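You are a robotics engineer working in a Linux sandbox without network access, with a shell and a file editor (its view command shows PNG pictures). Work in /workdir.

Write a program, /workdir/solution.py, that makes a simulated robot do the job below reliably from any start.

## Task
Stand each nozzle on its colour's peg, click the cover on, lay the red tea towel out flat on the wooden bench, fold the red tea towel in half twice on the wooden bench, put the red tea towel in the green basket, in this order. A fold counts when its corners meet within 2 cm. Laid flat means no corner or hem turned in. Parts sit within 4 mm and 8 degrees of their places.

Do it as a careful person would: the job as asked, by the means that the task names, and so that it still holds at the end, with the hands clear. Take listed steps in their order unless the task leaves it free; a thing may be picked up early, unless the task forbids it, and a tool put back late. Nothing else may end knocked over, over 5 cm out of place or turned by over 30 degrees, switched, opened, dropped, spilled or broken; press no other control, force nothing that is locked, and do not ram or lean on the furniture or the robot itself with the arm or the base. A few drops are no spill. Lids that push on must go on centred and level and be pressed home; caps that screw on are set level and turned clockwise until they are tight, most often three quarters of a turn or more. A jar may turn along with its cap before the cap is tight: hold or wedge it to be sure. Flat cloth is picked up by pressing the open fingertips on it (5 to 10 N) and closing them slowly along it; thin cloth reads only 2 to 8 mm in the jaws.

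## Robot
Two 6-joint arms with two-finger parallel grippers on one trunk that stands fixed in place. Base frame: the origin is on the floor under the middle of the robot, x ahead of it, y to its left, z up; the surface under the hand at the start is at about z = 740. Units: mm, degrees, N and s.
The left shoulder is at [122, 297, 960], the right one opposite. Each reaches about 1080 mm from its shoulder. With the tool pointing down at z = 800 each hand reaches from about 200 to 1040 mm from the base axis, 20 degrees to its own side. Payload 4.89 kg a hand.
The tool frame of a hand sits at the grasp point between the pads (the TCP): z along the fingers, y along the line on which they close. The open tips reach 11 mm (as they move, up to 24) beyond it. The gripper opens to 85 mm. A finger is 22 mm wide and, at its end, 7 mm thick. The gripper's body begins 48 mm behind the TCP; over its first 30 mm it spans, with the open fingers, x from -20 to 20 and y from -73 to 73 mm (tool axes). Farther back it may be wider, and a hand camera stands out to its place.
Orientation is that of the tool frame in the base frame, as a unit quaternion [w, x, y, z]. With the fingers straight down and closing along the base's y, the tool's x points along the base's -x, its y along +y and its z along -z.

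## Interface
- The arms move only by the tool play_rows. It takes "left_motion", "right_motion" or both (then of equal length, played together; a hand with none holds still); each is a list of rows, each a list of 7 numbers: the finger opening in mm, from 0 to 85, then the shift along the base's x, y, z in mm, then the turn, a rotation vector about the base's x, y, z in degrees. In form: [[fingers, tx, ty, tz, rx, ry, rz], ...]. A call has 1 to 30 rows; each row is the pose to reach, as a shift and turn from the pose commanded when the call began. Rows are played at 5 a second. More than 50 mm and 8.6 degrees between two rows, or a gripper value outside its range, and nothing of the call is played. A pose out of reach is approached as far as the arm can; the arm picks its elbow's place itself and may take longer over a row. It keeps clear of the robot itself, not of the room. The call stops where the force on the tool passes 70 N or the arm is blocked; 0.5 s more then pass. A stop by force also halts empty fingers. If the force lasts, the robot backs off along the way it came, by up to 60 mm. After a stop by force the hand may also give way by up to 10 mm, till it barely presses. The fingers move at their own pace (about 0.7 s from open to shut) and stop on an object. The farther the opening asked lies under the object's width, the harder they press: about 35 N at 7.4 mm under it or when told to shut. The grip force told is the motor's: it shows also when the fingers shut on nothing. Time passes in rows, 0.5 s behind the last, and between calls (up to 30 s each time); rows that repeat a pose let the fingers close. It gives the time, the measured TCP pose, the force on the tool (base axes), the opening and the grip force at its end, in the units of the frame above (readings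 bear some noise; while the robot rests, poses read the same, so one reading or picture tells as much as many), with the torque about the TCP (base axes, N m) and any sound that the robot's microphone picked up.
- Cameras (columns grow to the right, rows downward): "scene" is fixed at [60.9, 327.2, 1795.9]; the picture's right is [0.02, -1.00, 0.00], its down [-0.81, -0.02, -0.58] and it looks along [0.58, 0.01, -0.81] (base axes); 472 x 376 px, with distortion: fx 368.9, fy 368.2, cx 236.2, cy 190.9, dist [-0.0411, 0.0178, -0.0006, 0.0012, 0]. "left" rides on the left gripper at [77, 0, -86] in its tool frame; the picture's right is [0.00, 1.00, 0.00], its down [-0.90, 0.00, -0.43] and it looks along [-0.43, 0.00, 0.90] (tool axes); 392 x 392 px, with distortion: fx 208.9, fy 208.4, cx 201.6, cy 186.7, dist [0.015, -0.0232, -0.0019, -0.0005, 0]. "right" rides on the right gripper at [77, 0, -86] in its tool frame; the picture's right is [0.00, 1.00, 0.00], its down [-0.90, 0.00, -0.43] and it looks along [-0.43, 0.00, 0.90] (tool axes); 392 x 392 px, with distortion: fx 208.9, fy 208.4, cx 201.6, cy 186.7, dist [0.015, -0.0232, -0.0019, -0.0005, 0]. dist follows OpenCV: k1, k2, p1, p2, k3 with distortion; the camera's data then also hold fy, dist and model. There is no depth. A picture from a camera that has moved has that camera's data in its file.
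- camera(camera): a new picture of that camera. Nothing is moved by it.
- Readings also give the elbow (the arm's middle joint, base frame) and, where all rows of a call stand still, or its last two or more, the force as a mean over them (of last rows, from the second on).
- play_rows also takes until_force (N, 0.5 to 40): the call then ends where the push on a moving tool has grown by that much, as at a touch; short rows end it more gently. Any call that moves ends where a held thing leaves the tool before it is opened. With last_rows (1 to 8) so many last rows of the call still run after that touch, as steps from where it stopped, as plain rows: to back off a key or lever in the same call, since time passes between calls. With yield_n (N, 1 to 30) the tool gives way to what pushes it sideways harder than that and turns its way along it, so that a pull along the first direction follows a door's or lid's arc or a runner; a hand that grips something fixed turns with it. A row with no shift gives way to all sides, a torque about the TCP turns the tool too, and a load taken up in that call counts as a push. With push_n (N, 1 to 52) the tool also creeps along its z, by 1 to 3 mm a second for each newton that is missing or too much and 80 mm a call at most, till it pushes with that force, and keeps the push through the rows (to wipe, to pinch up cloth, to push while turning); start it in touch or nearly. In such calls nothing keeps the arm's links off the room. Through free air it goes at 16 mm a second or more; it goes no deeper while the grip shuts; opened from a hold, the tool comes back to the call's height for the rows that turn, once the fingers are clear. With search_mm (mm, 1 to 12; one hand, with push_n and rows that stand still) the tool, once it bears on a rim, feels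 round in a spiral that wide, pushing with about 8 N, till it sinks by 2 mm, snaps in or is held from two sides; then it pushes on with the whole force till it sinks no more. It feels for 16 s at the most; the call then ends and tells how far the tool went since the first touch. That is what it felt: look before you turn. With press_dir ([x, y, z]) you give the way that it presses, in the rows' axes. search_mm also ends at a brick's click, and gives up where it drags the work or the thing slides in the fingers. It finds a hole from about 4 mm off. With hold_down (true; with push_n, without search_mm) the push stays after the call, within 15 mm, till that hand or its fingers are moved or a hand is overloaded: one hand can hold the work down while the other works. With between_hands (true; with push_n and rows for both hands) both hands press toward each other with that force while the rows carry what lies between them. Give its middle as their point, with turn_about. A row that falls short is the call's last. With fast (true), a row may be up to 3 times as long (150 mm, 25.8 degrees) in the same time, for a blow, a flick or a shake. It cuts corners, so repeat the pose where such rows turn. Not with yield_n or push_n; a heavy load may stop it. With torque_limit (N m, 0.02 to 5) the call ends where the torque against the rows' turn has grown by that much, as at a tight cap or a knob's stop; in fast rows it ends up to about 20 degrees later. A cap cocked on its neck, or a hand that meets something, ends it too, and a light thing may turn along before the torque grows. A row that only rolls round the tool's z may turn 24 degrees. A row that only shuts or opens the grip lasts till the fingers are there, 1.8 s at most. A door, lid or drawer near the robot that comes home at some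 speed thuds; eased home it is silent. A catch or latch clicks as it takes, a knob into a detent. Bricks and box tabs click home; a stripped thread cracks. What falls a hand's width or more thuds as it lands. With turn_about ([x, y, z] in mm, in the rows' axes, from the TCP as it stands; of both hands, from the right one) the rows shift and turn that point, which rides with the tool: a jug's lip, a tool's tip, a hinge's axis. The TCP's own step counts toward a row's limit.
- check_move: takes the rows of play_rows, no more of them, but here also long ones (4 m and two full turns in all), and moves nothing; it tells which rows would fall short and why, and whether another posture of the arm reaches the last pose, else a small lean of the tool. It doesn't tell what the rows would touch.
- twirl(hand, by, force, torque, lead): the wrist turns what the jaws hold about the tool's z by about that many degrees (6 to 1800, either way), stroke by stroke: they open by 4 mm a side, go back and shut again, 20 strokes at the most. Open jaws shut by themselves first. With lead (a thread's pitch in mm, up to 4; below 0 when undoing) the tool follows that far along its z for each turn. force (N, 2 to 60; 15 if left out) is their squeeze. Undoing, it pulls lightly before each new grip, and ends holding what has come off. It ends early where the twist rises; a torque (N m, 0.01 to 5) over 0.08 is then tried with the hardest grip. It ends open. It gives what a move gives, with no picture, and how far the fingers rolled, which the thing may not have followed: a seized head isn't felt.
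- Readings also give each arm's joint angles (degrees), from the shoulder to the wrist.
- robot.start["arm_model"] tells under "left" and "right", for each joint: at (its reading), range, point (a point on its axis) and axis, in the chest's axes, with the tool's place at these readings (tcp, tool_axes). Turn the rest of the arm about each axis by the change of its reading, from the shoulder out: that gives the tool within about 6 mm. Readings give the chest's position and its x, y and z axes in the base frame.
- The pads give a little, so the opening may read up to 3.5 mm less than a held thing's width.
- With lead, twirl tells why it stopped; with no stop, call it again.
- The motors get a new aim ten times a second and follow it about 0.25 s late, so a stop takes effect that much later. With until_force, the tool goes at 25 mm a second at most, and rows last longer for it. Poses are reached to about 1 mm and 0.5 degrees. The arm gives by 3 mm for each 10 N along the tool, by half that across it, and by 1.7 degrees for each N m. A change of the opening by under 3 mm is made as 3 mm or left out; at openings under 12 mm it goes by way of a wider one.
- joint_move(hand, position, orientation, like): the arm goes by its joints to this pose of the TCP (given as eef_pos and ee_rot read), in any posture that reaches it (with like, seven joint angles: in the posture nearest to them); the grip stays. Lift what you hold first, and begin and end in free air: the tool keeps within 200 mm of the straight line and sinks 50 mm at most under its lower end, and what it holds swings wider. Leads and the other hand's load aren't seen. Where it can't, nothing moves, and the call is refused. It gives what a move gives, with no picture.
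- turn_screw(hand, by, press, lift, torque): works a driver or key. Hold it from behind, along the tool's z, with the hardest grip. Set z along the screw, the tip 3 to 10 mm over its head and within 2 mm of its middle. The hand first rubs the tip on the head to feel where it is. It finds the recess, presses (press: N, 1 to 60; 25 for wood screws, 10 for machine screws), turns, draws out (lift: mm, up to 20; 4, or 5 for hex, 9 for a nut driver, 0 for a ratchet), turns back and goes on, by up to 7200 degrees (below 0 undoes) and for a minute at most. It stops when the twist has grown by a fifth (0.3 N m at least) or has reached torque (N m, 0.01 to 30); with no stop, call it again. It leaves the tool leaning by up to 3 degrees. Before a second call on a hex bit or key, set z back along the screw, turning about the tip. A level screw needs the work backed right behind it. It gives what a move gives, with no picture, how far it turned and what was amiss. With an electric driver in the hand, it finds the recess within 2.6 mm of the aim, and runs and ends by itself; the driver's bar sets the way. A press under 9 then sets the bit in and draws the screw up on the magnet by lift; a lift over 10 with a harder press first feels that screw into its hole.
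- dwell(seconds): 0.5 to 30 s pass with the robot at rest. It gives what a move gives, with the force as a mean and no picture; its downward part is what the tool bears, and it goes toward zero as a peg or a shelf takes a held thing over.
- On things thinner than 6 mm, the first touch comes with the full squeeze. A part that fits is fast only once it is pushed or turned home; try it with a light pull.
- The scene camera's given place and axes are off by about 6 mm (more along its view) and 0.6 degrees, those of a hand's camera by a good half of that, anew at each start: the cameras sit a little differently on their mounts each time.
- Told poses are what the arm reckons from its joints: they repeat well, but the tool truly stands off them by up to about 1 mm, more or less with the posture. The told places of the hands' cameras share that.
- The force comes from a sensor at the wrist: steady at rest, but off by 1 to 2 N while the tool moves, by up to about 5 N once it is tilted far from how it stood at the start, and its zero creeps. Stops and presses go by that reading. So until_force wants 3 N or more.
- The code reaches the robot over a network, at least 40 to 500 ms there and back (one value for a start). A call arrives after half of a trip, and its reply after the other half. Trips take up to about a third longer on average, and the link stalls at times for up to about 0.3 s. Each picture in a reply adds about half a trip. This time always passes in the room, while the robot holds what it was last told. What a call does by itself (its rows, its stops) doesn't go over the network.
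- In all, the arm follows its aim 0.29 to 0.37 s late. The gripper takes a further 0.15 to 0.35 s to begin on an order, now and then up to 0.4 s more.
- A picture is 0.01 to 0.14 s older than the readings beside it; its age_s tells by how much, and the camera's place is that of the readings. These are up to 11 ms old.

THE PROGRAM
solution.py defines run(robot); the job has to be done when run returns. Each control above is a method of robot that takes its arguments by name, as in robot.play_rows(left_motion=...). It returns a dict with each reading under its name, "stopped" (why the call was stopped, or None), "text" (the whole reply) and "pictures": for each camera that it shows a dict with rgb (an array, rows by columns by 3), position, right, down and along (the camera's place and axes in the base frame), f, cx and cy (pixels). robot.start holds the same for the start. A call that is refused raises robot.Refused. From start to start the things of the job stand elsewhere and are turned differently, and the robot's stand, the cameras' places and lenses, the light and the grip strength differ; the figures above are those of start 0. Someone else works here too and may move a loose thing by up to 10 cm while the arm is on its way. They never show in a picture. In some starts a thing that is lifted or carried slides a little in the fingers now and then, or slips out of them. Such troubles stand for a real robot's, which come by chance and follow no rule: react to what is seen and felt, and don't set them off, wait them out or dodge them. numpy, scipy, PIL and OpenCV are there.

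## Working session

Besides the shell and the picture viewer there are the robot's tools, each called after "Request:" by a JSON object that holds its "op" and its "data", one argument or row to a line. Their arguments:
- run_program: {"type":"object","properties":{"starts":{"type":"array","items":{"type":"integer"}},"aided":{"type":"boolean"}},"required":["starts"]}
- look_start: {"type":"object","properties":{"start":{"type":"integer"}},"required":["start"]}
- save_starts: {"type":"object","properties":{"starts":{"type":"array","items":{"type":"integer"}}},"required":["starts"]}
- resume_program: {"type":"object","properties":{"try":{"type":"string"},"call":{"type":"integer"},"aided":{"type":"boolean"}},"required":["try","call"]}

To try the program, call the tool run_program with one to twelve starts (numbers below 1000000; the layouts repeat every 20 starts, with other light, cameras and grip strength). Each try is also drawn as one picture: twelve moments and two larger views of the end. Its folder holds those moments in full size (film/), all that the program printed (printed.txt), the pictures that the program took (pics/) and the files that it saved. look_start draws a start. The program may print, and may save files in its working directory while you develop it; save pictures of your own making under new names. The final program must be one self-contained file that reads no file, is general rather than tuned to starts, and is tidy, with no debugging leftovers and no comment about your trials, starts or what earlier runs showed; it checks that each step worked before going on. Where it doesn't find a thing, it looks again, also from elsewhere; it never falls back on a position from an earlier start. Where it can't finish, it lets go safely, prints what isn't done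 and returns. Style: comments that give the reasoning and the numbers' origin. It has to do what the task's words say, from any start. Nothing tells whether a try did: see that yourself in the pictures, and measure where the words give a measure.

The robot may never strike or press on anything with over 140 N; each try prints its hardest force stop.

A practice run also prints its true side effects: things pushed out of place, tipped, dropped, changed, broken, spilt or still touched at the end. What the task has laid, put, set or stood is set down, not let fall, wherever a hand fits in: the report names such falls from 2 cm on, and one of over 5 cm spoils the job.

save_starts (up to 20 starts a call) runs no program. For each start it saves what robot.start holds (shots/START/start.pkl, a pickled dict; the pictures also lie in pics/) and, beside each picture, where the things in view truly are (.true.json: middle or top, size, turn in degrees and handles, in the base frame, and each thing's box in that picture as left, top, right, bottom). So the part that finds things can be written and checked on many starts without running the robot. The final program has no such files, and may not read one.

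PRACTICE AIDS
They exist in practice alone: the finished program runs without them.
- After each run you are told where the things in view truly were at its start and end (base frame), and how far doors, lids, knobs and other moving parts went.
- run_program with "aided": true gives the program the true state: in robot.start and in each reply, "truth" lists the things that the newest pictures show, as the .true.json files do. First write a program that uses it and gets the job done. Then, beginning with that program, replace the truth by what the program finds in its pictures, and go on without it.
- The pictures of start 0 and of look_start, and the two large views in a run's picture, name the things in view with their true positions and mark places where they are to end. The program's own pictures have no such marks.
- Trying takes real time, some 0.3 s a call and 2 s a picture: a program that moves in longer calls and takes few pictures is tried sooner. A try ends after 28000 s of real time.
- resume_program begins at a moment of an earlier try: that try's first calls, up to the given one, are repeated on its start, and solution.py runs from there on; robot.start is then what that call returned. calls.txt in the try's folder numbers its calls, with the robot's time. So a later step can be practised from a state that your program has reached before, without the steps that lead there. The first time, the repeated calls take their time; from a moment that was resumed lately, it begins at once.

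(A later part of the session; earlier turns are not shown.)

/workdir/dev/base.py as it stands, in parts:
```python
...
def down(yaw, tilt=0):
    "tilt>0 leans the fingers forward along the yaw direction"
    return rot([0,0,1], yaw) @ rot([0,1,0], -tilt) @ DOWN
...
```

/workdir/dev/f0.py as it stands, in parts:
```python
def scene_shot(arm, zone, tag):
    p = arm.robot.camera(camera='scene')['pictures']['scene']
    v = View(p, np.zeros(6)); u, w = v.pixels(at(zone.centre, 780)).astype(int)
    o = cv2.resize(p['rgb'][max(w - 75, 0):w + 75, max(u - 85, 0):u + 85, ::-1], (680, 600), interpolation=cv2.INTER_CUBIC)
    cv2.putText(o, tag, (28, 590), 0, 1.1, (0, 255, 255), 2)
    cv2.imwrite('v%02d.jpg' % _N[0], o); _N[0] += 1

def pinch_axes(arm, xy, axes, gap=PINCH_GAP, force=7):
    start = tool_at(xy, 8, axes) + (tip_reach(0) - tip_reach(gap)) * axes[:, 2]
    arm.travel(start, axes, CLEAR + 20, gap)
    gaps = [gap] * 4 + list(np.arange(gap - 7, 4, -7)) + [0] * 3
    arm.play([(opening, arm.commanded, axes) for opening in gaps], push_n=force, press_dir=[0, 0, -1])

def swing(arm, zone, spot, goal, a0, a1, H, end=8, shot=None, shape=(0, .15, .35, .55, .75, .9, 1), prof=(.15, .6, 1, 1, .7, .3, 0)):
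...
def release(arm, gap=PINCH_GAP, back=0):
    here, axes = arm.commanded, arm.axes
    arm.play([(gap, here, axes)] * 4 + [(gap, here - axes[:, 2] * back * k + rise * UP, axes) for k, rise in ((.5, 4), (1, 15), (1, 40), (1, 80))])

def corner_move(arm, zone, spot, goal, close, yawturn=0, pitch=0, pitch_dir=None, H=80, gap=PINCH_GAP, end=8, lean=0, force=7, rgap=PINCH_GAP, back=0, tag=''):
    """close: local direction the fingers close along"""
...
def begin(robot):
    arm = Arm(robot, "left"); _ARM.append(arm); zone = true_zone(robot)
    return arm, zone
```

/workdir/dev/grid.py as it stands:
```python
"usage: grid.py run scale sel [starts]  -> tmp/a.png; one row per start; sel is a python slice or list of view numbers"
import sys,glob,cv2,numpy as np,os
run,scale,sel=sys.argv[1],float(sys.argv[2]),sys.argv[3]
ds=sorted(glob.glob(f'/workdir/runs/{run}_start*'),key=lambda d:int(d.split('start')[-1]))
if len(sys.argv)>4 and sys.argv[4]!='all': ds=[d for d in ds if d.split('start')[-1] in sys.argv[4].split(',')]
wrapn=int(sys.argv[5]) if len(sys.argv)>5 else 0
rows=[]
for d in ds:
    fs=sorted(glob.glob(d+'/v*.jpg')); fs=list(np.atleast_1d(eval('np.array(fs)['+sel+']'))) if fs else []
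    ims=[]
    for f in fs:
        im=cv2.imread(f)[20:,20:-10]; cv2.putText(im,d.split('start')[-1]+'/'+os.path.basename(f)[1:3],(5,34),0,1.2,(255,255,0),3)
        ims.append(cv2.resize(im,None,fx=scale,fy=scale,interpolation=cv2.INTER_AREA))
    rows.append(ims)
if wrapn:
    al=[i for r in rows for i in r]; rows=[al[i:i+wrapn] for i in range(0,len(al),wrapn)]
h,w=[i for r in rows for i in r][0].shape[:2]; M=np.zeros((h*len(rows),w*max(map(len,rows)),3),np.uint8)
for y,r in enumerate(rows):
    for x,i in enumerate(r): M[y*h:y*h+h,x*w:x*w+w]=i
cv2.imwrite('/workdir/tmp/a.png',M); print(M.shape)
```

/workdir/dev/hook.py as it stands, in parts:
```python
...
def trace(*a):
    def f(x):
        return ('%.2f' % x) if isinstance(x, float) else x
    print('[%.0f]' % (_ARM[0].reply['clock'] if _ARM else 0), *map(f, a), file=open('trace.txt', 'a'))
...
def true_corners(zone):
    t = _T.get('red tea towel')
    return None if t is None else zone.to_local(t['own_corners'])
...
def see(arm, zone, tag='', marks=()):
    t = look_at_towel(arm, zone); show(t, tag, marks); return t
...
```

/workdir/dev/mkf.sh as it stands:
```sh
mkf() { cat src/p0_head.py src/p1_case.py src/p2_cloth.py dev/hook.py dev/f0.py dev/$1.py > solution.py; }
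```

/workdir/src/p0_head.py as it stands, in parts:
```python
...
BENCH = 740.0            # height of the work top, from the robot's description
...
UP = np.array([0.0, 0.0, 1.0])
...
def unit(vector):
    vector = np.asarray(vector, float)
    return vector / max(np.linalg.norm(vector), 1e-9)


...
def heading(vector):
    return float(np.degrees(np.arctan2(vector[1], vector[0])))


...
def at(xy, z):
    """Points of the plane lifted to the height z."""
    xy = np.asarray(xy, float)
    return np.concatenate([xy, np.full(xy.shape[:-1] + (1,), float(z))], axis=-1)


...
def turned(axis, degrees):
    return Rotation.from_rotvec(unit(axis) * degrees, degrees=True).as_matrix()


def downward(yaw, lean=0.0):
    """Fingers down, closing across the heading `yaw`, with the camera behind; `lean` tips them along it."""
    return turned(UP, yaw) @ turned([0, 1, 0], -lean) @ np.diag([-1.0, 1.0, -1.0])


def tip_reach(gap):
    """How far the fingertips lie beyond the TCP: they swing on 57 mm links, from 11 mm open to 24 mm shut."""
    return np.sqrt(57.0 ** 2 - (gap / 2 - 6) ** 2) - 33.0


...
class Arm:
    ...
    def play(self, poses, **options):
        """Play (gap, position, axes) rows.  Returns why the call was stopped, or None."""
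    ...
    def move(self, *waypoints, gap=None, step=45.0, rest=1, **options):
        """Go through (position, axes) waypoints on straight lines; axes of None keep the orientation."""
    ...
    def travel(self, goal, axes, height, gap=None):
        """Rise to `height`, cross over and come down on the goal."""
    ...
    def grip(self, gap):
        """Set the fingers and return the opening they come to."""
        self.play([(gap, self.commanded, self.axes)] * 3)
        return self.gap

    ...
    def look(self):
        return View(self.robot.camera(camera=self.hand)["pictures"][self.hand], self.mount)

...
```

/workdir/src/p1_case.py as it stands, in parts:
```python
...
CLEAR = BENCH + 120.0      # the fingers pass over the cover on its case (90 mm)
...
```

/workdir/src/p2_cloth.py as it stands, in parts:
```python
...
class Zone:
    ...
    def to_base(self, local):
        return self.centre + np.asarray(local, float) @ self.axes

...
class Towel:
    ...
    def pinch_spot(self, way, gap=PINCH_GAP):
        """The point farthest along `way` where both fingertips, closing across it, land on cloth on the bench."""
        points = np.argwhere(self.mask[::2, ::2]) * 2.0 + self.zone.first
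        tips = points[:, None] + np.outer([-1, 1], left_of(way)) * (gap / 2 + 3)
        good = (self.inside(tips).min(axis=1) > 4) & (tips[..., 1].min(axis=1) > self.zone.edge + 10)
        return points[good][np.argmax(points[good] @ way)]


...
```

```bash
cd /workdir; cat >> dev/f0.py <<'E'

def side(zone, pitch, roll):
    """pitch 0: level, pointing into the bench, 90: down. roll 0: camera on the near side, -180: on the far side"""
    return turned(at(zone.axes[0], 0), pitch - 90) @ downward(heading(zone.axes[0])) @ turned(UP, roll)

def tips(zone, local, height, axes, back=0):
    return at(zone.to_base(local), BENCH + height) - (24 + back) * axes[:, 2], axes

def slide(arm, zone, spot, shift, turn=0, force=4, gap=85, yaw=None):
    xy = zone.to_base(spot); yaw = heading(zone.axes[1]) if yaw is None else yaw
    a0 = downward(yaw)
    arm.travel(at(xy, BENCH + 6 + tip_reach(gap)), a0, CLEAR + 20, gap)
    n = max(2, int(np.linalg.norm(shift) / 10)); p = arm.commanded
    arm.play([(gap, p, a0)] * 4 + [(gap, p + at(np.asarray(shift) @ zone.axes, 0) * s, downward(yaw + turn * s)) for s in np.arange(1, n + 1) / n] , push_n=force, press_dir=[0, 0, -1])
    arm.move((arm.commanded + 60 * UP, None), rest=0)

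def to_front(arm, zone, a, roll, tilt=15, gap=60):
    e = zone.edge
    arm.move(tips(zone, (a, e - 60), 200, side(zone, 90, 0)), tips(zone, (a, e - 60), 140, side(zone, 55, roll / 2)),
             tips(zone, (a, e - 70), 60, side(zone, tilt, roll)), gap=gap, rest=0)

def from_front(arm, zone, a, roll, tilt=15):
    e = zone.edge
    return arm.move(tips(zone, (a, e - 70), 60, side(zone, tilt, roll)), tips(zone, (a, e - 60), 140, side(zone, 55, roll / 2)), tips(zone, (a, e - 60), 200, side(zone, 90, 0)), rest=0)

def edge_grasp(arm, zone, a, roll, tilt=15, gap=60):
    to_front(arm, zone, a, roll, tilt, gap)
    ax = side(zone, tilt, roll); e = zone.edge
    st = arm.move(tips(zone, (a, e - 70), -3, ax), tips(zone, (a, e - 5), -1, ax), step=20)
    arm.play([(g, arm.commanded, ax) for g in (45, 30, 20, 10, 0, 0, 0)])
    trace('edge grasp', st, arm.gap, arm.force, arm.reply['left_joint angles'])

def page_turn(arm, zone, a0, a1, db=0, tilt=15, k=0.8, end=14, shot=True, turn=180):
    edge_grasp(arm, zone, a0, -turn, tilt)
    e = zone.edge; r = (a0 - a1) / 2; pts = []
    for th in np.radians(np.arange(15, 181, 15)):
        s = th / np.pi
        pts.append(tips(zone, ((a0 + a1) / 2 + r * np.cos(th), e - 5 + db * s), k * r * np.sin(th) + end * s, side(zone, tilt, -turn * (1 - s))))
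    st = arm.move(*pts, step=25)
    trace('turned', st, arm.gap, arm.force, arm.reply['left_joint angles'])
    if shot: scene_shot(arm, zone, 'held')
    ax = arm.axes; arm.grip(16)
    arm.move(tips(zone, (a1, e - 70), end, ax), step=15, rest=0)
    from_front(arm, zone, a1, 0, tilt)
E
cat > dev/f4.py <<'E'
def run(robot):
    arm, zone = begin(robot)
    t = see(arm, zone); c = true_corners(zone)
    mid = (c[2] + c[3]) / 2; ang = heading(c[3] - c[2])
    slide(arm, zone, mid + [0, 70], [10 - mid[0], zone.edge - 35 - mid[1]], turn=ang)
    t = see(arm, zone, 'slid'); c = true_corners(zone)
    page_turn(arm, zone, c[3][0] - 20, c[2][0] + 20)
    t = see(arm, zone, 'turned'); c = true_corners(zone)
    t = corner_move(arm, zone, t.pinch_spot(unit([1, 1])), c[1] + [25, -16], unit([1., -1]), yawturn=0, pitch=60, tag='0-1', lean=10)
E
source dev/mkf.sh; mkf f4
```

```text
(no output)
```

Request:
{"op": "resume_program", "data": {
  "try": "014_start6",
  "call": 86,
  "aided": true
}}

```text
start 6: the program ran to its end; ended at 366 s after 25 calls; force stops 0; side effects: none; picture: runs/018_start6/film.png
truly, at the start (base frame, mm): red piping nozzle middle [477.0, 197.0, 766.0], turned -135.0 degrees; orange piping nozzle middle [368.0, 222.0, 766.0], turned -135.0 degrees; yellow piping nozzle middle [544.0, 130.0, 766.0], turned -135.0 degrees; green piping nozzle middle [410.0, 264.0, 766.0], turned -135.0 degrees; blue piping nozzle middle [502.0, 88.0, 766.0], turned -135.0 degrees; purple piping nozzle middle [435.0, 155.0, 766.0], turned -135.0 degrees; case cover middle [504.0, 334.0, 784.0], turned -135.0 degrees; red tea towel middle [741.0, 460.0, 759.0], its own corners [[838.0, 461.0, 741.0], [822.0, 387.0, 741.0], [622.0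, 502.0, 741.0], [749.0, 606.0, 741.0]], 26% lying open; wooden bench top [890.0, 327.0, 740.0], turned -135.0 degrees; towel basket top [938.0, 671.0, 744.0], turned -139.0 degrees; nozzle case middle [614.0, 224.0, 765.0], turned -135.0 degrees; nozzle tray middle [511.0, 231.0, 746.0], turned -135.0 degrees; nozzle leaflet middle [866.0, -12.0, 873.0], turned -133.0 degrees
truly, at the end (base frame, mm): red piping nozzle middle [479.0, 195.0, 766.0], turned -135.0 degrees; orange piping nozzle middle [370.0, 219.0, 766.0], turned -135.0 degrees; yellow piping nozzle middle [547.0, 128.0, 766.0], turned -135.0 degrees; green piping nozzle middle [412.0, 261.0, 766.0], turned -135.0 degrees; blue piping nozzle middle [505.0, 85.0, 766.0], turned -135.0 degrees; purple piping nozzle middle [437.0, 152.0, 766.0], turned -135.0 degrees; case cover middle [506.0, 332.0, 784.0], turned -135.0 degrees; red tea towel middle [667.0, 413.0, 744.0], its own corners [[788.0, 236.0, 743.0], [779.0, 217.0, 742.0], [460.0, 483.0, 712.0], [487.0, 494.0, 744.0]], 49% lying open; wooden bench top [890.0, 327.0, 740.0], turned -135.0 degrees; towel basket top [938.0, 671.0, 744.0], turned -139.0 degrees; nozzle leaflet middle [866.0, -12.0, 873.0], turned -133.0 degrees; nozzle case middle [603.0, 225.0, 765.0], turned -135.0 degrees; nozzle tray middle [513.0, 228.0, 746.0], turned -135.0 degrees
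```

```bash
cd /workdir; cat runs/018_start6/trace.txt; python3 dev/grid.py 018 0.6 : all 3
```

```text
[292] TOWEL  [[152, 214], [-139, 224], [-159, -204], [129, -217]] [6, 2, 10, 1] 0.97 10.00 1.02
[305] TOWEL slid [[159, 166], [-135, 161], [-133, -254], [159, -254]] [6, 1, -27, -20] 0.94 6.00 0.96
[325] edge grasp None 8.00 [ 1.8 -3.6  1. ] [-57.8, 53.2, 0.0, 97.8, 111.2, 19.4, 138.5]
[332] turned None 2.00 [ 2.5 -4.7  0.6] [-66.7, 38.0, 0.0, 138.7, 123.2, 26.1, -56.4]
[342] TOWEL turned [[32, 152], [-115, 156], [-166, -253], [-137, -248]] [3, 1, -30, -2] 0.58 25.00 0.57
[359] swing None 2.40 [1.7 1.  7.8]
[366] TOWEL 0-1 g2.4 [[-98, 152], [-118, 159], [-156, -254], [-129, -243]] [3, 2, -28, 4] 0.49 32.00 0.49
(696, 1170, 3)
```

View /workdir/tmp/a.png

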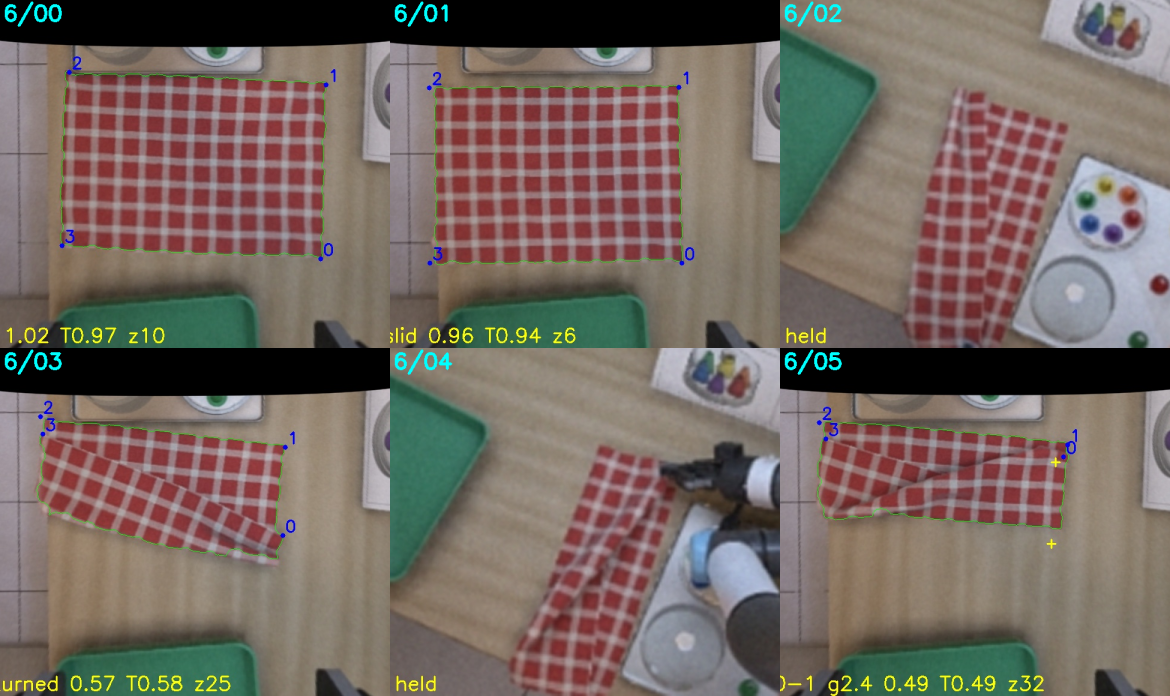

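```bash
cd /workdir; cat runs/018_start6/calls.txt | sed -n '86,112p' | tr '\n' ';'; cat >> dev/f0.py <<'E'

def arc_fold(arm, zone, a0, goal, H, tilt=15, endpitch=100, end=8, shots=(), push=35, rgap=30, pitch_at=0.45):
    edge_grasp(arm, zone, a0, 0, tilt)
    p0 = np.array([a0, zone.edge - 5.]); goal = np.asarray(goal, float); pts = []
    for k, th in enumerate(np.radians(np.arange(15, 181, 15))):
        s = (1 - np.cos(th)) / 2
        pts.append(tips(zone, p0 + (goal - p0) * s, H * np.sin(th) + end * s, side(zone, tilt + (endpitch - tilt) * min(1, th / np.pi / pitch_at), 0)))
        if k in shots or k == 11:
            st = arm.move(*pts, step=25); pts = []
            trace('arc', st, arm.gap, arm.force, arm.reply['left_joint angles'])
            scene_shot(arm, zone, 'held')
    ax = arm.axes; arm.grip(rgap)
    arm.move(tips(zone, goal + [0, push], end + 4, ax), tips(zone, goal + [0, push], 100, ax), step=15, rest=0)
E
cat > dev/f5.py <<'E'
def run(robot):
    arm, zone = begin(robot)
    t = see(arm, zone); c = true_corners(zone)
    arc_fold(arm, zone, (c[2][0] + c[3][0]) / 2, (c[0] + c[1]) / 2 - [0, 30], 80, shots=(3, 6), endpitch=90)
    t = see(arm, zone, 'fold')
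E
source dev/mkf.sh; mkf f5
```

```text
86 290.8 s camera;87 292.2 s play_rows;88 292.4 s camera;89 296.9 s play_rows;90 299.8 s play_rows;91 301.1 s play_rows;92 305.4 s play_rows;93 305.6 s camera;94 312.6 s play_rows;95 314.4 s play_rows;96 317.2 s play_rows;97 325.2 s play_rows;98 332.1 s play_rows;99 332.4 s camera;100 334.4 s play_rows;101 336.3 s play_rows;102 339.8 s play_rows;103 342.5 s play_rows;104 342.7 s camera;105 346.0 s play_rows;106 354.5 s play_rows;107 358.6 s play_rows;108 358.8 s camera;109 362.0 s play_rows;110 365.5 s play_rows;111 365.7 s camera;
```

Request:
{"op": "resume_program", "data": {
  "try": "018_start6",
  "call": 93,
  "aided": true
}}

```text
start 6: the program ran to its end; ended at 341 s after 15 calls; force stops 0; side effects: none; picture: runs/019_start6/film.png
truly, at the start (base frame, mm): red piping nozzle middle [477.0, 197.0, 766.0], turned -135.0 degrees; orange piping nozzle middle [368.0, 222.0, 766.0], turned -135.0 degrees; yellow piping nozzle middle [544.0, 130.0, 766.0], turned -135.0 degrees; green piping nozzle middle [410.0, 264.0, 766.0], turned -135.0 degrees; blue piping nozzle middle [502.0, 88.0, 766.0], turned -135.0 degrees; purple piping nozzle middle [435.0, 155.0, 766.0], turned -135.0 degrees; case cover middle [504.0, 334.0, 784.0], turned -135.0 degrees; red tea towel middle [741.0, 460.0, 759.0], its own corners [[838.0, 461.0, 741.0], [822.0, 387.0, 741.0], [622.0, 502.0, 741.0], [749.0, 606.0, 741.0]], 26% lying open; wooden bench top [890.0, 327.0, 740.0], turned -135.0 degrees; towel basket top [938.0, 671.0, 744.0], turned -139.0 degrees; nozzle case middle [614.0, 224.0, 765.0], turned -135.0 degrees; nozzle tray middle [511.0, 231.0, 746.0], turned -135.0 degrees; nozzle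 leaflet middle [866.0, -12.0, 873.0], turned -133.0 degrees
truly, at the end (base frame, mm): red piping nozzle middle [480.0, 195.0, 766.0], turned -135.0 degrees; orange piping nozzle middle [370.0, 219.0, 766.0], turned -135.0 degrees; yellow piping nozzle middle [547.0, 128.0, 766.0], turned -135.0 degrees; green piping nozzle middle [412.0, 262.0, 766.0], turned -135.0 degrees; blue piping nozzle middle [505.0, 85.0, 766.0], turned -135.0 degrees; purple piping nozzle middle [437.0, 152.0, 766.0], turned -135.0 degrees; case cover middle [506.0, 332.0, 784.0], turned -135.0 degrees; red tea towel middle [798.0, 378.0, 745.0], its own corners [[985.0, 403.0, 745.0], [774.0, 199.0, 741.0], [720.0, 331.0, 747.0], [807.0, 441.0, 746.0]], 48% lying open; wooden bench top [890.0, 327.0, 740.0], turned -135.0 degrees; towel basket top [938.0, 671.0, 744.0], turned -139.0 degrees; nozzle leaflet middle [866.0, -12.0, 873.0], turned -133.0 degrees; nozzle case middle [617.0, 223.0, 765.0], turned -135.0 degrees; nozzle tray middle [513.0, 229.0, 746.0], turned -135.0 degrees
```

```bash
cd /workdir; cat runs/019_start6/trace.txt; python3 dev/grid.py 019 0.6 1: all 4
```

```text
[307] TOWEL  [[159, 166], [-135, 161], [-133, -254], [159, -254]] [6, 1, -27, -20] 0.94 6.00 0.96
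[323] edge grasp None 7.20 [-2.2 -0.5  2.5] [-61.3, 45.6, 0.0, 118.8, 117.6, 21.8, -49.1]
[326] arc None 1.60 [ 0.  -0.4 -0.4] [-31.2, 25.1, 0.0, 113.0, 143.0, 71.3, 14.9]
[329] arc None 1.60 [-0.5  0.6 -0.8] [-11.6, 36.7, 0.0, 86.1, 122.7, 90.0, 33.3]
[332] arc None 1.60 [-1.8  1.   5.9] [-3.0, 54.5, 0.0, 64.6, 119.0, 90.1, 42.0]
[341] TOWEL fold [[159, 173], [-135, 168], [-79, 37], [60, 21]] [5, 1, 7, 6] 0.48 28.00 0.48
(348, 1560, 3)
```

View /workdir/tmp/a.png

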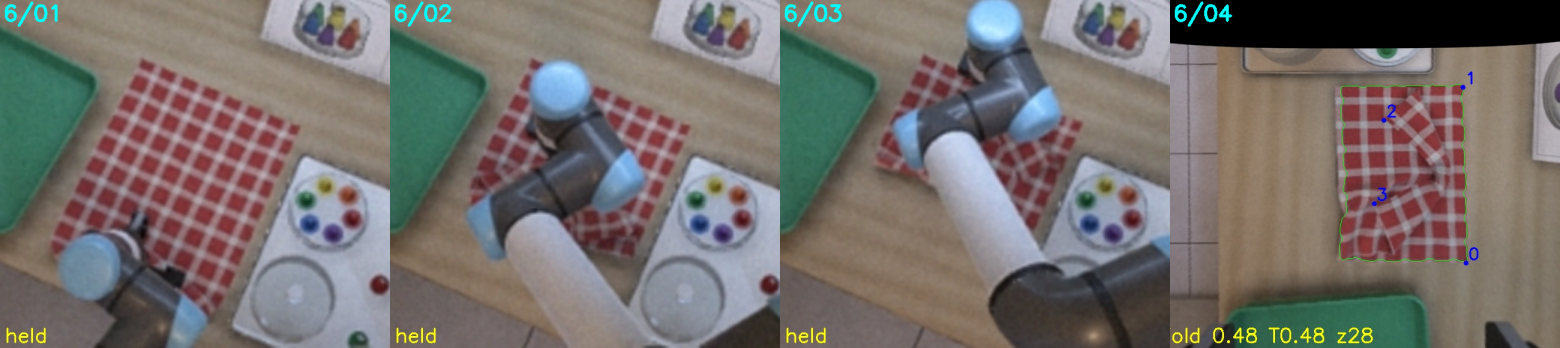

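```bash
cd /workdir; cat > dev/f5.py <<'E'
def run(robot):
    arm, zone = begin(robot)
    t = see(arm, zone); c = true_corners(zone)
    arc_fold(arm, zone, (c[2][0] + c[3][0]) / 2, (c[0] + c[1]) / 2 - [0, 30], 200, shots=(5, 7, 9), endpitch=105, pitch_at=0.55)
    t = see(arm, zone, 'fold')
E
source dev/mkf.sh; mkf f5
```

```text
(no output)
```

Request:
{"op": "resume_program", "data": {
  "try": "018_start6",
  "call": 93,
  "aided": true
}}

```text
start 6: the program ran to its end; ended at 342 s after 17 calls; force stops 0; side effects: none; picture: runs/020_start6/film.png
truly, at the start (base frame, mm): red piping nozzle middle [477.0, 197.0, 766.0], turned -135.0 degrees; orange piping nozzle middle [368.0, 222.0, 766.0], turned -135.0 degrees; yellow piping nozzle middle [544.0, 130.0, 766.0], turned -135.0 degrees; green piping nozzle middle [410.0, 264.0, 766.0], turned -135.0 degrees; blue piping nozzle middle [502.0, 88.0, 766.0], turned -135.0 degrees; purple piping nozzle middle [435.0, 155.0, 766.0], turned -135.0 degrees; case cover middle [504.0, 334.0, 784.0], turned -135.0 degrees; red tea towel middle [741.0, 460.0, 759.0], its own corners [[838.0, 461.0, 741.0], [822.0, 387.0, 741.0], [622.0, 502.0, 741.0], [749.0, 606.0, 741.0]], 26% lying open; wooden bench top [890.0, 327.0, 740.0], turned -135.0 degrees; towel basket top [938.0, 671.0, 744.0], turned -139.0 degrees; nozzle case middle [614.0, 224.0, 765.0], turned -135.0 degrees; nozzle tray middle [511.0, 231.0, 746.0], turned -135.0 degrees; nozzle leaflet middle [866.0, -12.0, 873.0], turned -133.0 degrees
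truly, at the end (base frame, mm): red piping nozzle middle [480.0, 195.0, 766.0], turned -135.0 degrees; orange piping nozzle middle [370.0, 219.0, 766.0], turned -135.0 degrees; yellow piping nozzle middle [547.0, 128.0, 766.0], turned -135.0 degrees; green piping nozzle middle [412.0, 262.0, 766.0], turned -135.0 degrees; blue piping nozzle middle [505.0, 85.0, 766.0], turned -135.0 degrees; purple piping nozzle middle [437.0, 152.0, 766.0], turned -135.0 degrees; case cover middle [506.0, 332.0, 784.0], turned -135.0 degrees; red tea towel middle [721.0, 460.0, 740.0], its own corners [[979.0, 409.0, 746.0], [769.0, 204.0, 741.0], [474.0, 501.0, 713.0], [682.0, 703.0, 716.0]], 94% lying open; wooden bench top [890.0, 327.0, 740.0], turned -135.0 degrees; towel basket top [938.0, 671.0, 744.0], turned -139.0 degrees; nozzle leaflet middle [866.0, -12.0, 873.0], turned -133.0 degrees; nozzle case middle [617.0, 223.0, 765.0], turned -135.0 degrees; nozzle tray middle [513.0, 229.0, 746.0], turned -135.0 degrees
```

```bash
cd /workdir; tail -1 runs/020_start6/trace.txt; python3 dev/grid.py 020 0.5 1: all 5
```

```text
[341] TOWEL fold [[159, 165], [-135, 161], [-133, -257], [157, -253]] [6, 1, -27, -24] 0.94 6.00 0.95
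(290, 1625, 3)
```

View /workdir/tmp/a.png

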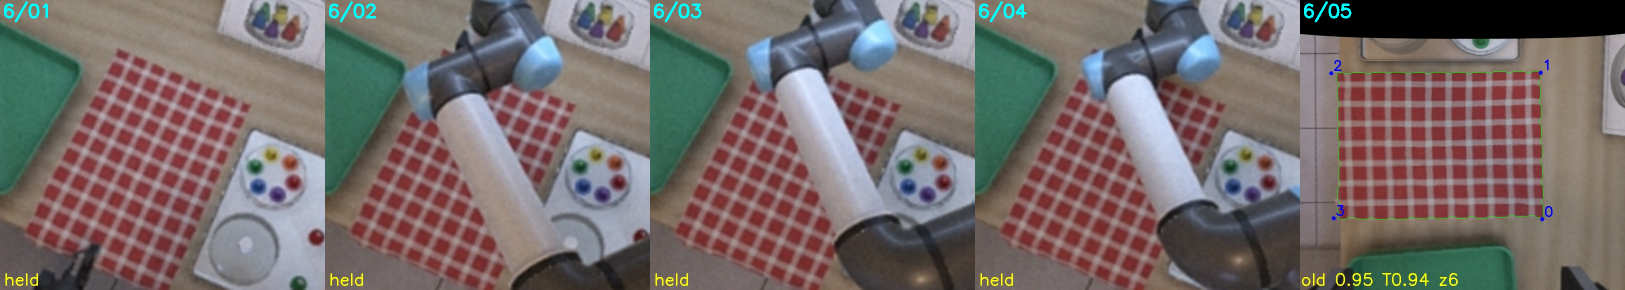

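```bash
cd /workdir; cat runs/020_start6/trace.txt
```

```text
[307] TOWEL  [[159, 166], [-135, 161], [-133, -254], [159, -254]] [6, 1, -27, -20] 0.94 6.00 0.96
[323] edge grasp None 8.40 [-3.2  0.7  0.8] [-61.2, 45.4, 0.0, 119.1, 119.0, 22.0, -47.8]
[324] arc stopped in row 5 (left hand): the held thing left the tool; the commanded pose is now the measured one 0.00 [ 1.1 -2.5  0.2] [-55.1, 28.2, 0.0, 124.2, 138.0, 35.5, -17.5]
[329] arc None 0.00 [-0.3  0.6 -0.6] [-4.3, 42.2, 0.0, 59.9, 92.3, 101.3, 42.0]
[331] arc None 0.00 [-0.7  0.6 -0.2] [-0.7, 53.8, 0.0, 49.2, 92.5, 100.7, 45.1]
[334] arc None 0.00 [-0.4  0.7 -0.2] [0.5, 62.1, 0.0, 48.0, 99.4, 100.5, 46.3]
[341] TOWEL fold [[159, 165], [-135, 161], [-133, -257], [157, -253]] [6, 1, -27, -24] 0.94 6.00 0.95
```

```bash
cd /workdir; cat > dev/f6.py <<'E'
def hand(arm):
    return np.rot90(arm.look().rgb[90:392, 90:310, ::-1], 1).copy()
def run(robot):
    arm, zone = begin(robot); out = []
    t = see(arm, zone); c = true_corners(zone); e = zone.edge
    to_front(arm, zone, 10, 0); ax = side(zone, 15, 0)
    for k, (a, out_by, push) in enumerate([(10, 5, -10), (10, 4, -5), (10, 4, 0)]):
        st = arm.move(tips(zone, (a, e - 70), -3, ax), tips(zone, (a, e - out_by), 0, ax), step=20, gap=60); row = [hand(arm)]
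        arm.play([(g, arm.commanded, ax) for g in (45, 30, 20, 10, 0, 0, 0)]); g0 = arm.gap; f = arm.force; row.append(hand(arm))
        arm.grip(0); g1 = arm.gap
        arm.move(tips(zone, (a, e - out_by + 10), 30, ax)); row.append(hand(arm))
        trace(st, g0, g1, arm.gap, f, true_corners(zone))
        arm.move(tips(zone, (a, e - out_by - push), 5, ax), step=10); arm.grip(30); row.append(hand(arm))
        out.append(np.hstack(row))
    cv2.imwrite('close.png', np.vstack(out))
E
source dev/mkf.sh; mkf f6
```

```text
(no output)
```

Request:
{"op": "resume_program", "data": {
  "try": "018_start6",
  "call": 93,
  "aided": true
}}

```text
start 6: the program ran to its end; ended at 361 s after 33 calls; force stops 0; side effects: tips towel is still touched; picture: runs/021_start6/film.png
truly, at the start (base frame, mm): red piping nozzle middle [477.0, 197.0, 766.0], turned -135.0 degrees; orange piping nozzle middle [368.0, 222.0, 766.0], turned -135.0 degrees; yellow piping nozzle middle [544.0, 130.0, 766.0], turned -135.0 degrees; green piping nozzle middle [410.0, 264.0, 766.0], turned -135.0 degrees; blue piping nozzle middle [502.0, 88.0, 766.0], turned -135.0 degrees; purple piping nozzle middle [435.0, 155.0, 766.0], turned -135.0 degrees; case cover middle [504.0, 334.0, 784.0], turned -135.0 degrees; red tea towel middle [741.0, 460.0, 759.0], its own corners [[838.0, 461.0, 741.0], [822.0, 387.0, 741.0], [622.0, 502.0, 741.0], [749.0, 606.0, 741.0]], 26% lying open; wooden bench top [890.0, 327.0, 740.0], turned -135.0 degrees; towel basket top [938.0, 671.0, 744.0], turned -139.0 degrees; nozzle case middle [614.0, 224.0, 765.0], turned -135.0 degrees; nozzle tray middle [511.0, 231.0, 746.0], turned -135.0 degrees; nozzle leaflet middle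 [866.0, -12.0, 873.0], turned -133.0 degrees
truly, at the end (base frame, mm): red piping nozzle middle [480.0, 195.0, 766.0], turned -135.0 degrees; orange piping nozzle middle [370.0, 219.0, 766.0], turned -135.0 degrees; yellow piping nozzle middle [547.0, 128.0, 766.0], turned -135.0 degrees; green piping nozzle middle [412.0, 262.0, 766.0], turned -135.0 degrees; blue piping nozzle middle [505.0, 85.0, 766.0], turned -135.0 degrees; purple piping nozzle middle [437.0, 152.0, 766.0], turned -135.0 degrees; case cover middle [506.0, 332.0, 784.0], turned -135.0 degrees; red tea towel middle [716.0, 470.0, 741.0], its own corners [[972.0, 412.0, 746.0], [755.0, 214.0, 741.0], [500.0, 512.0, 694.0], [682.0, 699.0, 709.0]], 91% lying open; wooden bench top [890.0, 327.0, 740.0], turned -135.0 degrees; towel basket top [938.0, 671.0, 744.0], turned -139.0 degrees; green basket middle [938.0, 671.0, 760.0], turned -139.0 degrees; nozzle tray middle [513.0, 229.0, 746.0], turned -135.0 degrees; nozzle case middle [617.0, 223.0, 765.0], turned -135.0 degrees; nozzle leaflet middle [866.0, -12.0, 873.0], turned -133.0 degrees
```

```bash
cd /workdir; cat runs/021_start6/trace.txt | tr -d '\n'
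```

```text
[307] TOWEL  [[159, 166], [-135, 161], [-133, -254], [159, -254]] [6, 1, -27, -20] 0.94 6.00 0.96[322] None 2.80 2.80 2.40 [-3.3  0.   3. ] [[ 158.9  160.7] [-135.9  154.3] [ -92.8 -262.1] [ 139.1 -249.4]][338] None 3.20 3.20 2.40 [-2.7 -1.7 22.9] [[ 156.8  160. ] [-136.7  149.4] [ -88.6 -259.3] [ 139.1 -252.2]][357] None 3.20 3.20 2.80 [-3.1  0.3  6. ] [[ 156.1  157.9] [-137.4  144.4] [ -82.9 -256.5] [ 141.9 -249.4]]
```

View /workdir/runs/021_start6/close.png

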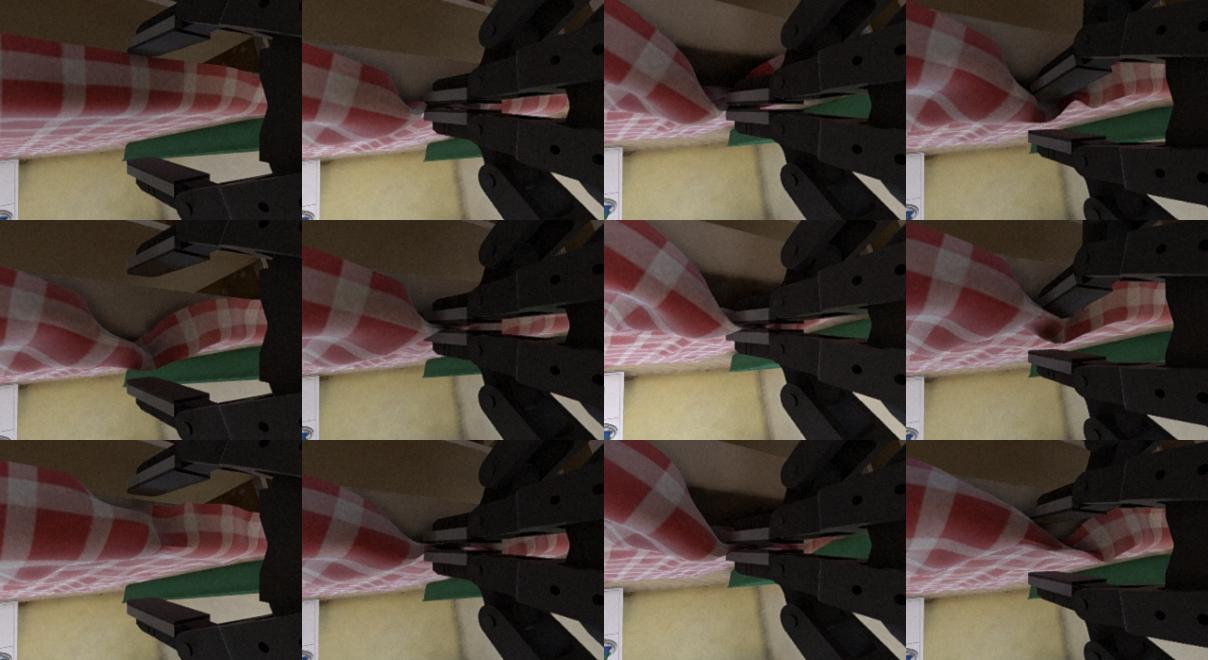

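```bash
cd /workdir; cat > dev/f7.py <<'E'
def run(robot):
    arm, zone = begin(robot)
    t = see(arm, zone); c = true_corners(zone)
    # shut fingertips drag the flap
    slide(arm, zone, c[0] + [8, -22], [-45, 0], force=2, gap=0, yaw=heading(zone.axes[0]))
    t = see(arm, zone, 'slide', [c[0] + [8, -22]]); c = true_corners(zone)
    spot = c[0] + [10, -30]
    pinch_axes(arm, zone.to_base(spot), downward(heading(zone.axes[0]) - 20), 40, 6)
    a0 = arm.axes
    swing(arm, zone, spot, c[1] + [15, -15], a0, a0, 25, 5, 'held'); g = arm.gap
    release(arm, 40)
    t = see(arm, zone, 'pinch %.1f' % g, [spot])
E
source dev/mkf.sh; mkf f7
```

```text
(no output)
```

Request:
{"op": "resume_program", "data": {
  "try": "018_start6",
  "call": 104,
  "aided": true
}}

```text
start 6: the program ran to its end; ended at 373 s after 14 calls; force stops 0; side effects: none; picture: runs/022_start6/film.png
truly, at the start (base frame, mm): red piping nozzle middle [477.0, 197.0, 766.0], turned -135.0 degrees; orange piping nozzle middle [368.0, 222.0, 766.0], turned -135.0 degrees; yellow piping nozzle middle [544.0, 130.0, 766.0], turned -135.0 degrees; green piping nozzle middle [410.0, 264.0, 766.0], turned -135.0 degrees; blue piping nozzle middle [502.0, 88.0, 766.0], turned -135.0 degrees; purple piping nozzle middle [435.0, 155.0, 766.0], turned -135.0 degrees; case cover middle [504.0, 334.0, 784.0], turned -135.0 degrees; red tea towel middle [741.0, 460.0, 759.0], its own corners [[838.0, 461.0, 741.0], [822.0, 387.0, 741.0], [622.0, 502.0, 741.0], [749.0, 606.0, 741.0]], 26% lying open; wooden bench top [890.0, 327.0, 740.0], turned -135.0 degrees; towel basket top [938.0, 671.0, 744.0], turned -139.0 degrees; nozzle case middle [614.0, 224.0, 765.0],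 turned -135.0 degrees; nozzle tray middle [511.0, 231.0, 746.0], turned -135.0 degrees; nozzle leaflet middle [866.0, -12.0, 873.0], turned -133.0 degrees
truly, at the end (base frame, mm): red piping nozzle middle [480.0, 195.0, 766.0], turned -135.0 degrees; orange piping nozzle middle [370.0, 219.0, 766.0], turned -135.0 degrees; yellow piping nozzle middle [547.0, 128.0, 766.0], turned -135.0 degrees; green piping nozzle middle [412.0, 262.0, 766.0], turned -135.0 degrees; blue piping nozzle middle [505.0, 85.0, 766.0], turned -135.0 degrees; purple piping nozzle middle [437.0, 152.0, 766.0], turned -135.0 degrees; case cover middle [506.0, 332.0, 784.0], turned -135.0 degrees; red tea towel middle [663.0, 403.0, 745.0], its own corners [[748.0, 250.0, 742.0], [717.0, 192.0, 752.0], [463.0, 502.0, 709.0], [493.0, 503.0, 746.0]], 49% lying open; wooden bench top [890.0, 327.0, 740.0], turned -135.0 degrees; towel basket top [938.0, 671.0, 744.0], turned -139.0 degrees; nozzle leaflet middle [866.0, -12.0, 873.0], turned -133.0 degrees; nozzle case middle [617.0, 223.0, 765.0], turned -135.0 degrees; nozzle tray middle [513.0, 229.0, 746.0], turned -135.0 degrees
```

```bash
cd /workdir; cat runs/022_start6/trace.txt; python3 dev/grid.py 022 0.6 : all 4
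```

```text
[344] TOWEL  [[32, 152], [-115, 156], [-166, -253], [-137, -248]] [3, 1, -30, -2] 0.58 25.00 0.58
[354] TOWEL slide [[-12, 155], [-151, 135], [-157, -252], [-131, -252]] [3, 2, -43, -8] 0.57 24.00 0.56
[365] swing None 1.60 [0.2 0.1 0. ]
[372] TOWEL pinch 1.6 [[-117, 114], [-180, 133], [-140, -266], [-118, -245]] [2, 12, -31, 6] 0.49 36.00 0.50
(348, 1560, 3)
```

View /workdir/tmp/a.png

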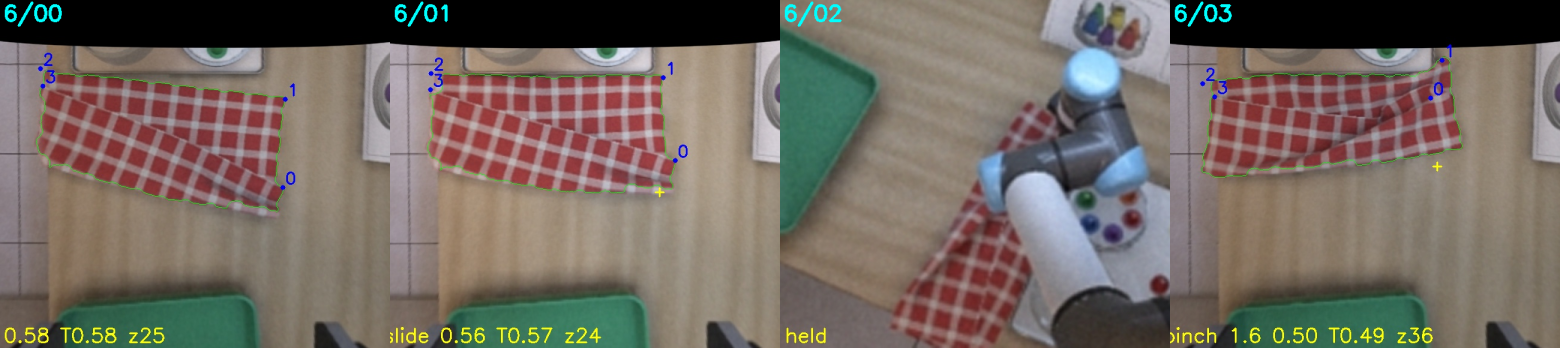

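```bash
cd /workdir; cat >> dev/f0.py <<'E'

def hang_and_lay(arm, zone, a0, a1, tilt=15, top=445, pitch=80, far=170, shots=True):
    edge_grasp(arm, zone, a0, 0, tilt); e = zone.edge
    P = lambda a, b, h, p: tips(zone, (a, b), h, side(zone, p, 0))
    st = arm.move(P(a0, e + 5, 30, tilt + 15), P(a0, e + 50, 100, 70), P(a1, e + 200, 280, pitch), P(a1, e + 280, top + 20, pitch), step=25, rest=3)
    trace('hang', st, arm.gap, arm.reply['left_joint angles'])
    if shots: scene_shot(arm, zone, 'hang')
    st = arm.move(P(a1, far + 30, top, pitch), step=20, rest=4)
    trace('hang2', st, arm.gap, arm.position, arm.reply['left_joint angles'])
    if shots: scene_shot(arm, zone, 'hang')
    st = arm.move(P(a1, far - 20, 390, pitch), P(a1, e + 60, 90, 60), P(a1, e + 10, 25, 25), P(a1, e - 5, 3, tilt), step=20)
    trace('laid', st, arm.gap)
    ax = arm.axes; arm.grip(24)
    arm.move(tips(zone, (a1, e - 70), 3, ax), step=15, rest=0)
    from_front(arm, zone, a1, 0, tilt)
E
cat > dev/f8.py <<'E'
def run(robot):
    arm, zone = begin(robot)
    t = see(arm, zone); c = true_corners(zone)
    mid = (c[2] + c[3]) / 2; ang = heading(c[3] - c[2])
    slide(arm, zone, mid + [0, 70], [10 - mid[0], zone.edge - 22 - mid[1]], turn=ang)
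    t = see(arm, zone, 'slid'); c = true_corners(zone)
    page_turn(arm, zone, c[3][0] - 20, c[2][0] + 20, k=0.9, shot=False)
    t = see(arm, zone, 'turned'); c = true_corners(zone)
    hang_and_lay(arm, zone, (c[2][0] + c[3][0]) / 2 + 70, -30)
    t = see(arm, zone, 'laid'); c = true_corners(zone)
E
source dev/mkf.sh; mkf f8
```

```text
(no output)
```

Request:
{"op": "resume_program", "data": {
  "try": "014_start6",
  "call": 86,
  "aided": true
}}

```text
start 6: the program ran to its end; ended at 382 s after 31 calls; force stops 0; side effects: none; picture: runs/023_start6/film.png
truly, at the start (base frame, mm): red piping nozzle middle [477.0, 197.0, 766.0], turned -135.0 degrees; orange piping nozzle middle [368.0, 222.0, 766.0], turned -135.0 degrees; yellow piping nozzle middle [544.0, 130.0, 766.0], turned -135.0 degrees; green piping nozzle middle [410.0, 264.0, 766.0], turned -135.0 degrees; blue piping nozzle middle [502.0, 88.0, 766.0], turned -135.0 degrees; purple piping nozzle middle [435.0, 155.0, 766.0], turned -135.0 degrees; case cover middle [504.0, 334.0, 784.0], turned -135.0 degrees; red tea towel middle [741.0, 460.0, 759.0], its own corners [[838.0, 461.0, 741.0], [822.0, 387.0, 741.0], [622.0, 502.0, 741.0], [749.0, 606.0, 741.0]], 26% lying open; wooden bench top [890.0, 327.0, 740.0], turned -135.0 degrees; towel basket top [938.0, 671.0, 744.0], turned -139.0 degrees; nozzle case middle [614.0, 224.0, 765.0], turned -135.0 degrees; nozzle tray middle [511.0, 231.0, 746.0], turned -135.0 degrees; nozzle leaflet middle [866.0, -12.0, 873.0], turned -133.0 degrees
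truly, at the end (base frame, mm): red piping nozzle middle [480.0, 195.0, 766.0], turned -135.0 degrees; orange piping nozzle middle [370.0, 219.0, 766.0], turned -135.0 degrees; yellow piping nozzle middle [547.0, 128.0, 766.0], turned -135.0 degrees; green piping nozzle middle [412.0, 262.0, 766.0], turned -135.0 degrees; blue piping nozzle middle [505.0, 85.0, 766.0], turned -135.0 degrees; purple piping nozzle middle [437.0, 152.0, 766.0], turned -135.0 degrees; case cover middle [506.0, 332.0, 784.0], turned -135.0 degrees; red tea towel middle [687.0, 439.0, 748.0], its own corners [[829.0, 261.0, 741.0], [763.0, 250.0, 741.0], [502.0, 533.0, 734.0], [516.0, 546.0, 772.0]], 49% lying open; wooden bench top [890.0, 327.0, 740.0], turned -135.0 degrees; towel basket top [938.0, 671.0, 744.0], turned -139.0 degrees; nozzle leaflet middle [866.0, -12.0, 873.0], turned -133.0 degrees; nozzle case middle [617.0, 223.0, 765.0], turned -135.0 degrees; nozzle tray middle [513.0, 229.0, 746.0], turned -135.0 degrees
```

```bash
cd /workdir; cat runs/023_start6/trace.txt; python3 dev/grid.py 023 0.5 1: all 5
```

```text
[292] TOWEL  [[152, 214], [-139, 224], [-159, -204], [129, -217]] [6, 2, 10, 1] 0.97 10.00 1.02
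[305] TOWEL slid [[157, 180], [-136, 174], [-132, -259], [160, -252]] [6, 1, -2, -3] 0.98 7.00 1.01
[320] edge grasp None 1.60 [ 0.3 -2.2  5.3] [-57.8, 53.2, 0.0, 97.4, 110.4, 19.5, 138.1]
[327] turned None 1.60 [ 2.7 -4.1  0.7] [-66.7, 38.2, 0.0, 138.3, 122.2, 26.0, -57.3]
[337] TOWEL turned [[163, 50], [-106, 164], [-162, -259], [-135, -254]] [4, 1, -20, 14] 0.64 32.00 0.65
[352] edge grasp None 3.60 [-4.5  1.6  4.2] [-65.0, 41.5, 0.0, 132.9, 122.8, 25.0, -54.5]
[359] hang None 3.20 [-9.2, 24.8, 0.0, 49.0, 79.9, 81.8, 36.6]
[362] hang2 None 3.20 [ 853.2  266.3 1210.5] [-0.7, 53.7, 0.0, 1.2, 61.8, 83.1, 44.6]
[371] laid None 3.20
[381] TOWEL laid [[-52, 164], [-106, 125], [-91, -260], [-72, -259]] [1, 1, -6, 32] 0.49 32.00 0.51
(290, 1625, 3)
```

View /workdir/tmp/a.png

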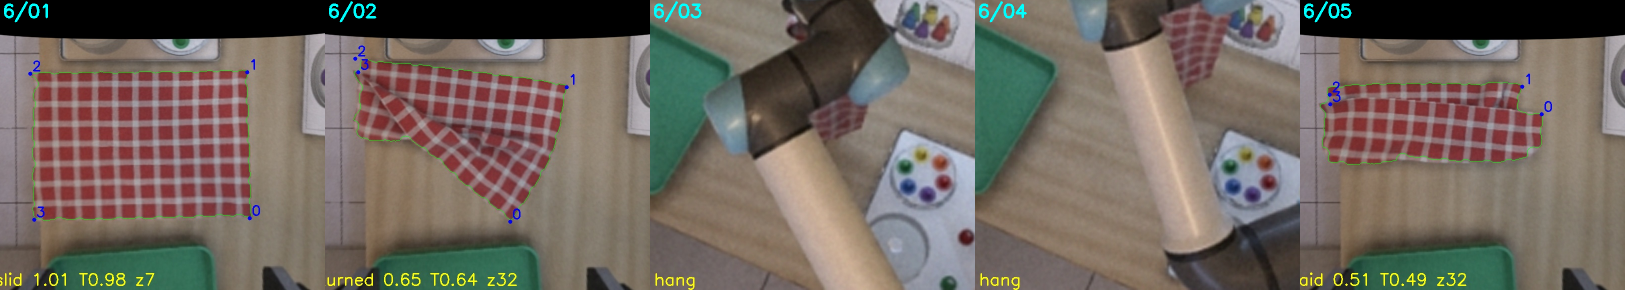

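```bash
cd /workdir; cat >> dev/f0.py <<'E'

def hang_and_drag(arm, zone, a0, a1, tilt=15, top=455, low=40, out=50, shots=True, endb=None, run_h=30):
    edge_grasp(arm, zone, a0, 0, tilt); e = zone.edge
    P = lambda a, b, h, p: tips(zone, (a, b), h, side(zone, p, 0))
    st = arm.move(P(a0, e + 5, 30, tilt + 20), P(a0, e + 30, 100, 90), P(a1, e + 60, 280, 90), P(a1, e + 40, top, 90), P(a1, e - out, top, 90), step=25, rest=3)
    trace('hang', st, arm.gap, arm.reply['left_joint angles'])
    if shots: scene_shot(arm, zone, 'hang')
    endb = e - 22 + 430 - 20 if endb is None else endb
    st = arm.move(P(a1, e - out, low, 90), P(a1, e + 20, low, 90), P(a1, e + 100, run_h, 90), P(a1, endb - 30, run_h, 95), P(a1, endb, 6, 100), step=20)
    trace('laid', st, arm.gap)
    ax = arm.axes; arm.grip(24)
    arm.move(tips(zone, (a1, endb + 35), 10, ax), tips(zone, (a1, endb + 35), 100, ax), step=15, rest=0)
E
cat > dev/f8.py <<'E'
def run(robot):
    arm, zone = begin(robot)
    t = see(arm, zone); c = true_corners(zone)
    page_turn(arm, zone, c[3][0] - 20, c[2][0] + 20 - 30, k=0.85, shot=False)
    t = see(arm, zone, 'turned'); c = true_corners(zone)
    hang_and_drag(arm, zone, (c[2][0] + c[3][0]) / 2 + 70, -30)
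    t = see(arm, zone, 'laid'); c = true_corners(zone)
E
source dev/mkf.sh; mkf f8
```

```text
(no output)
```

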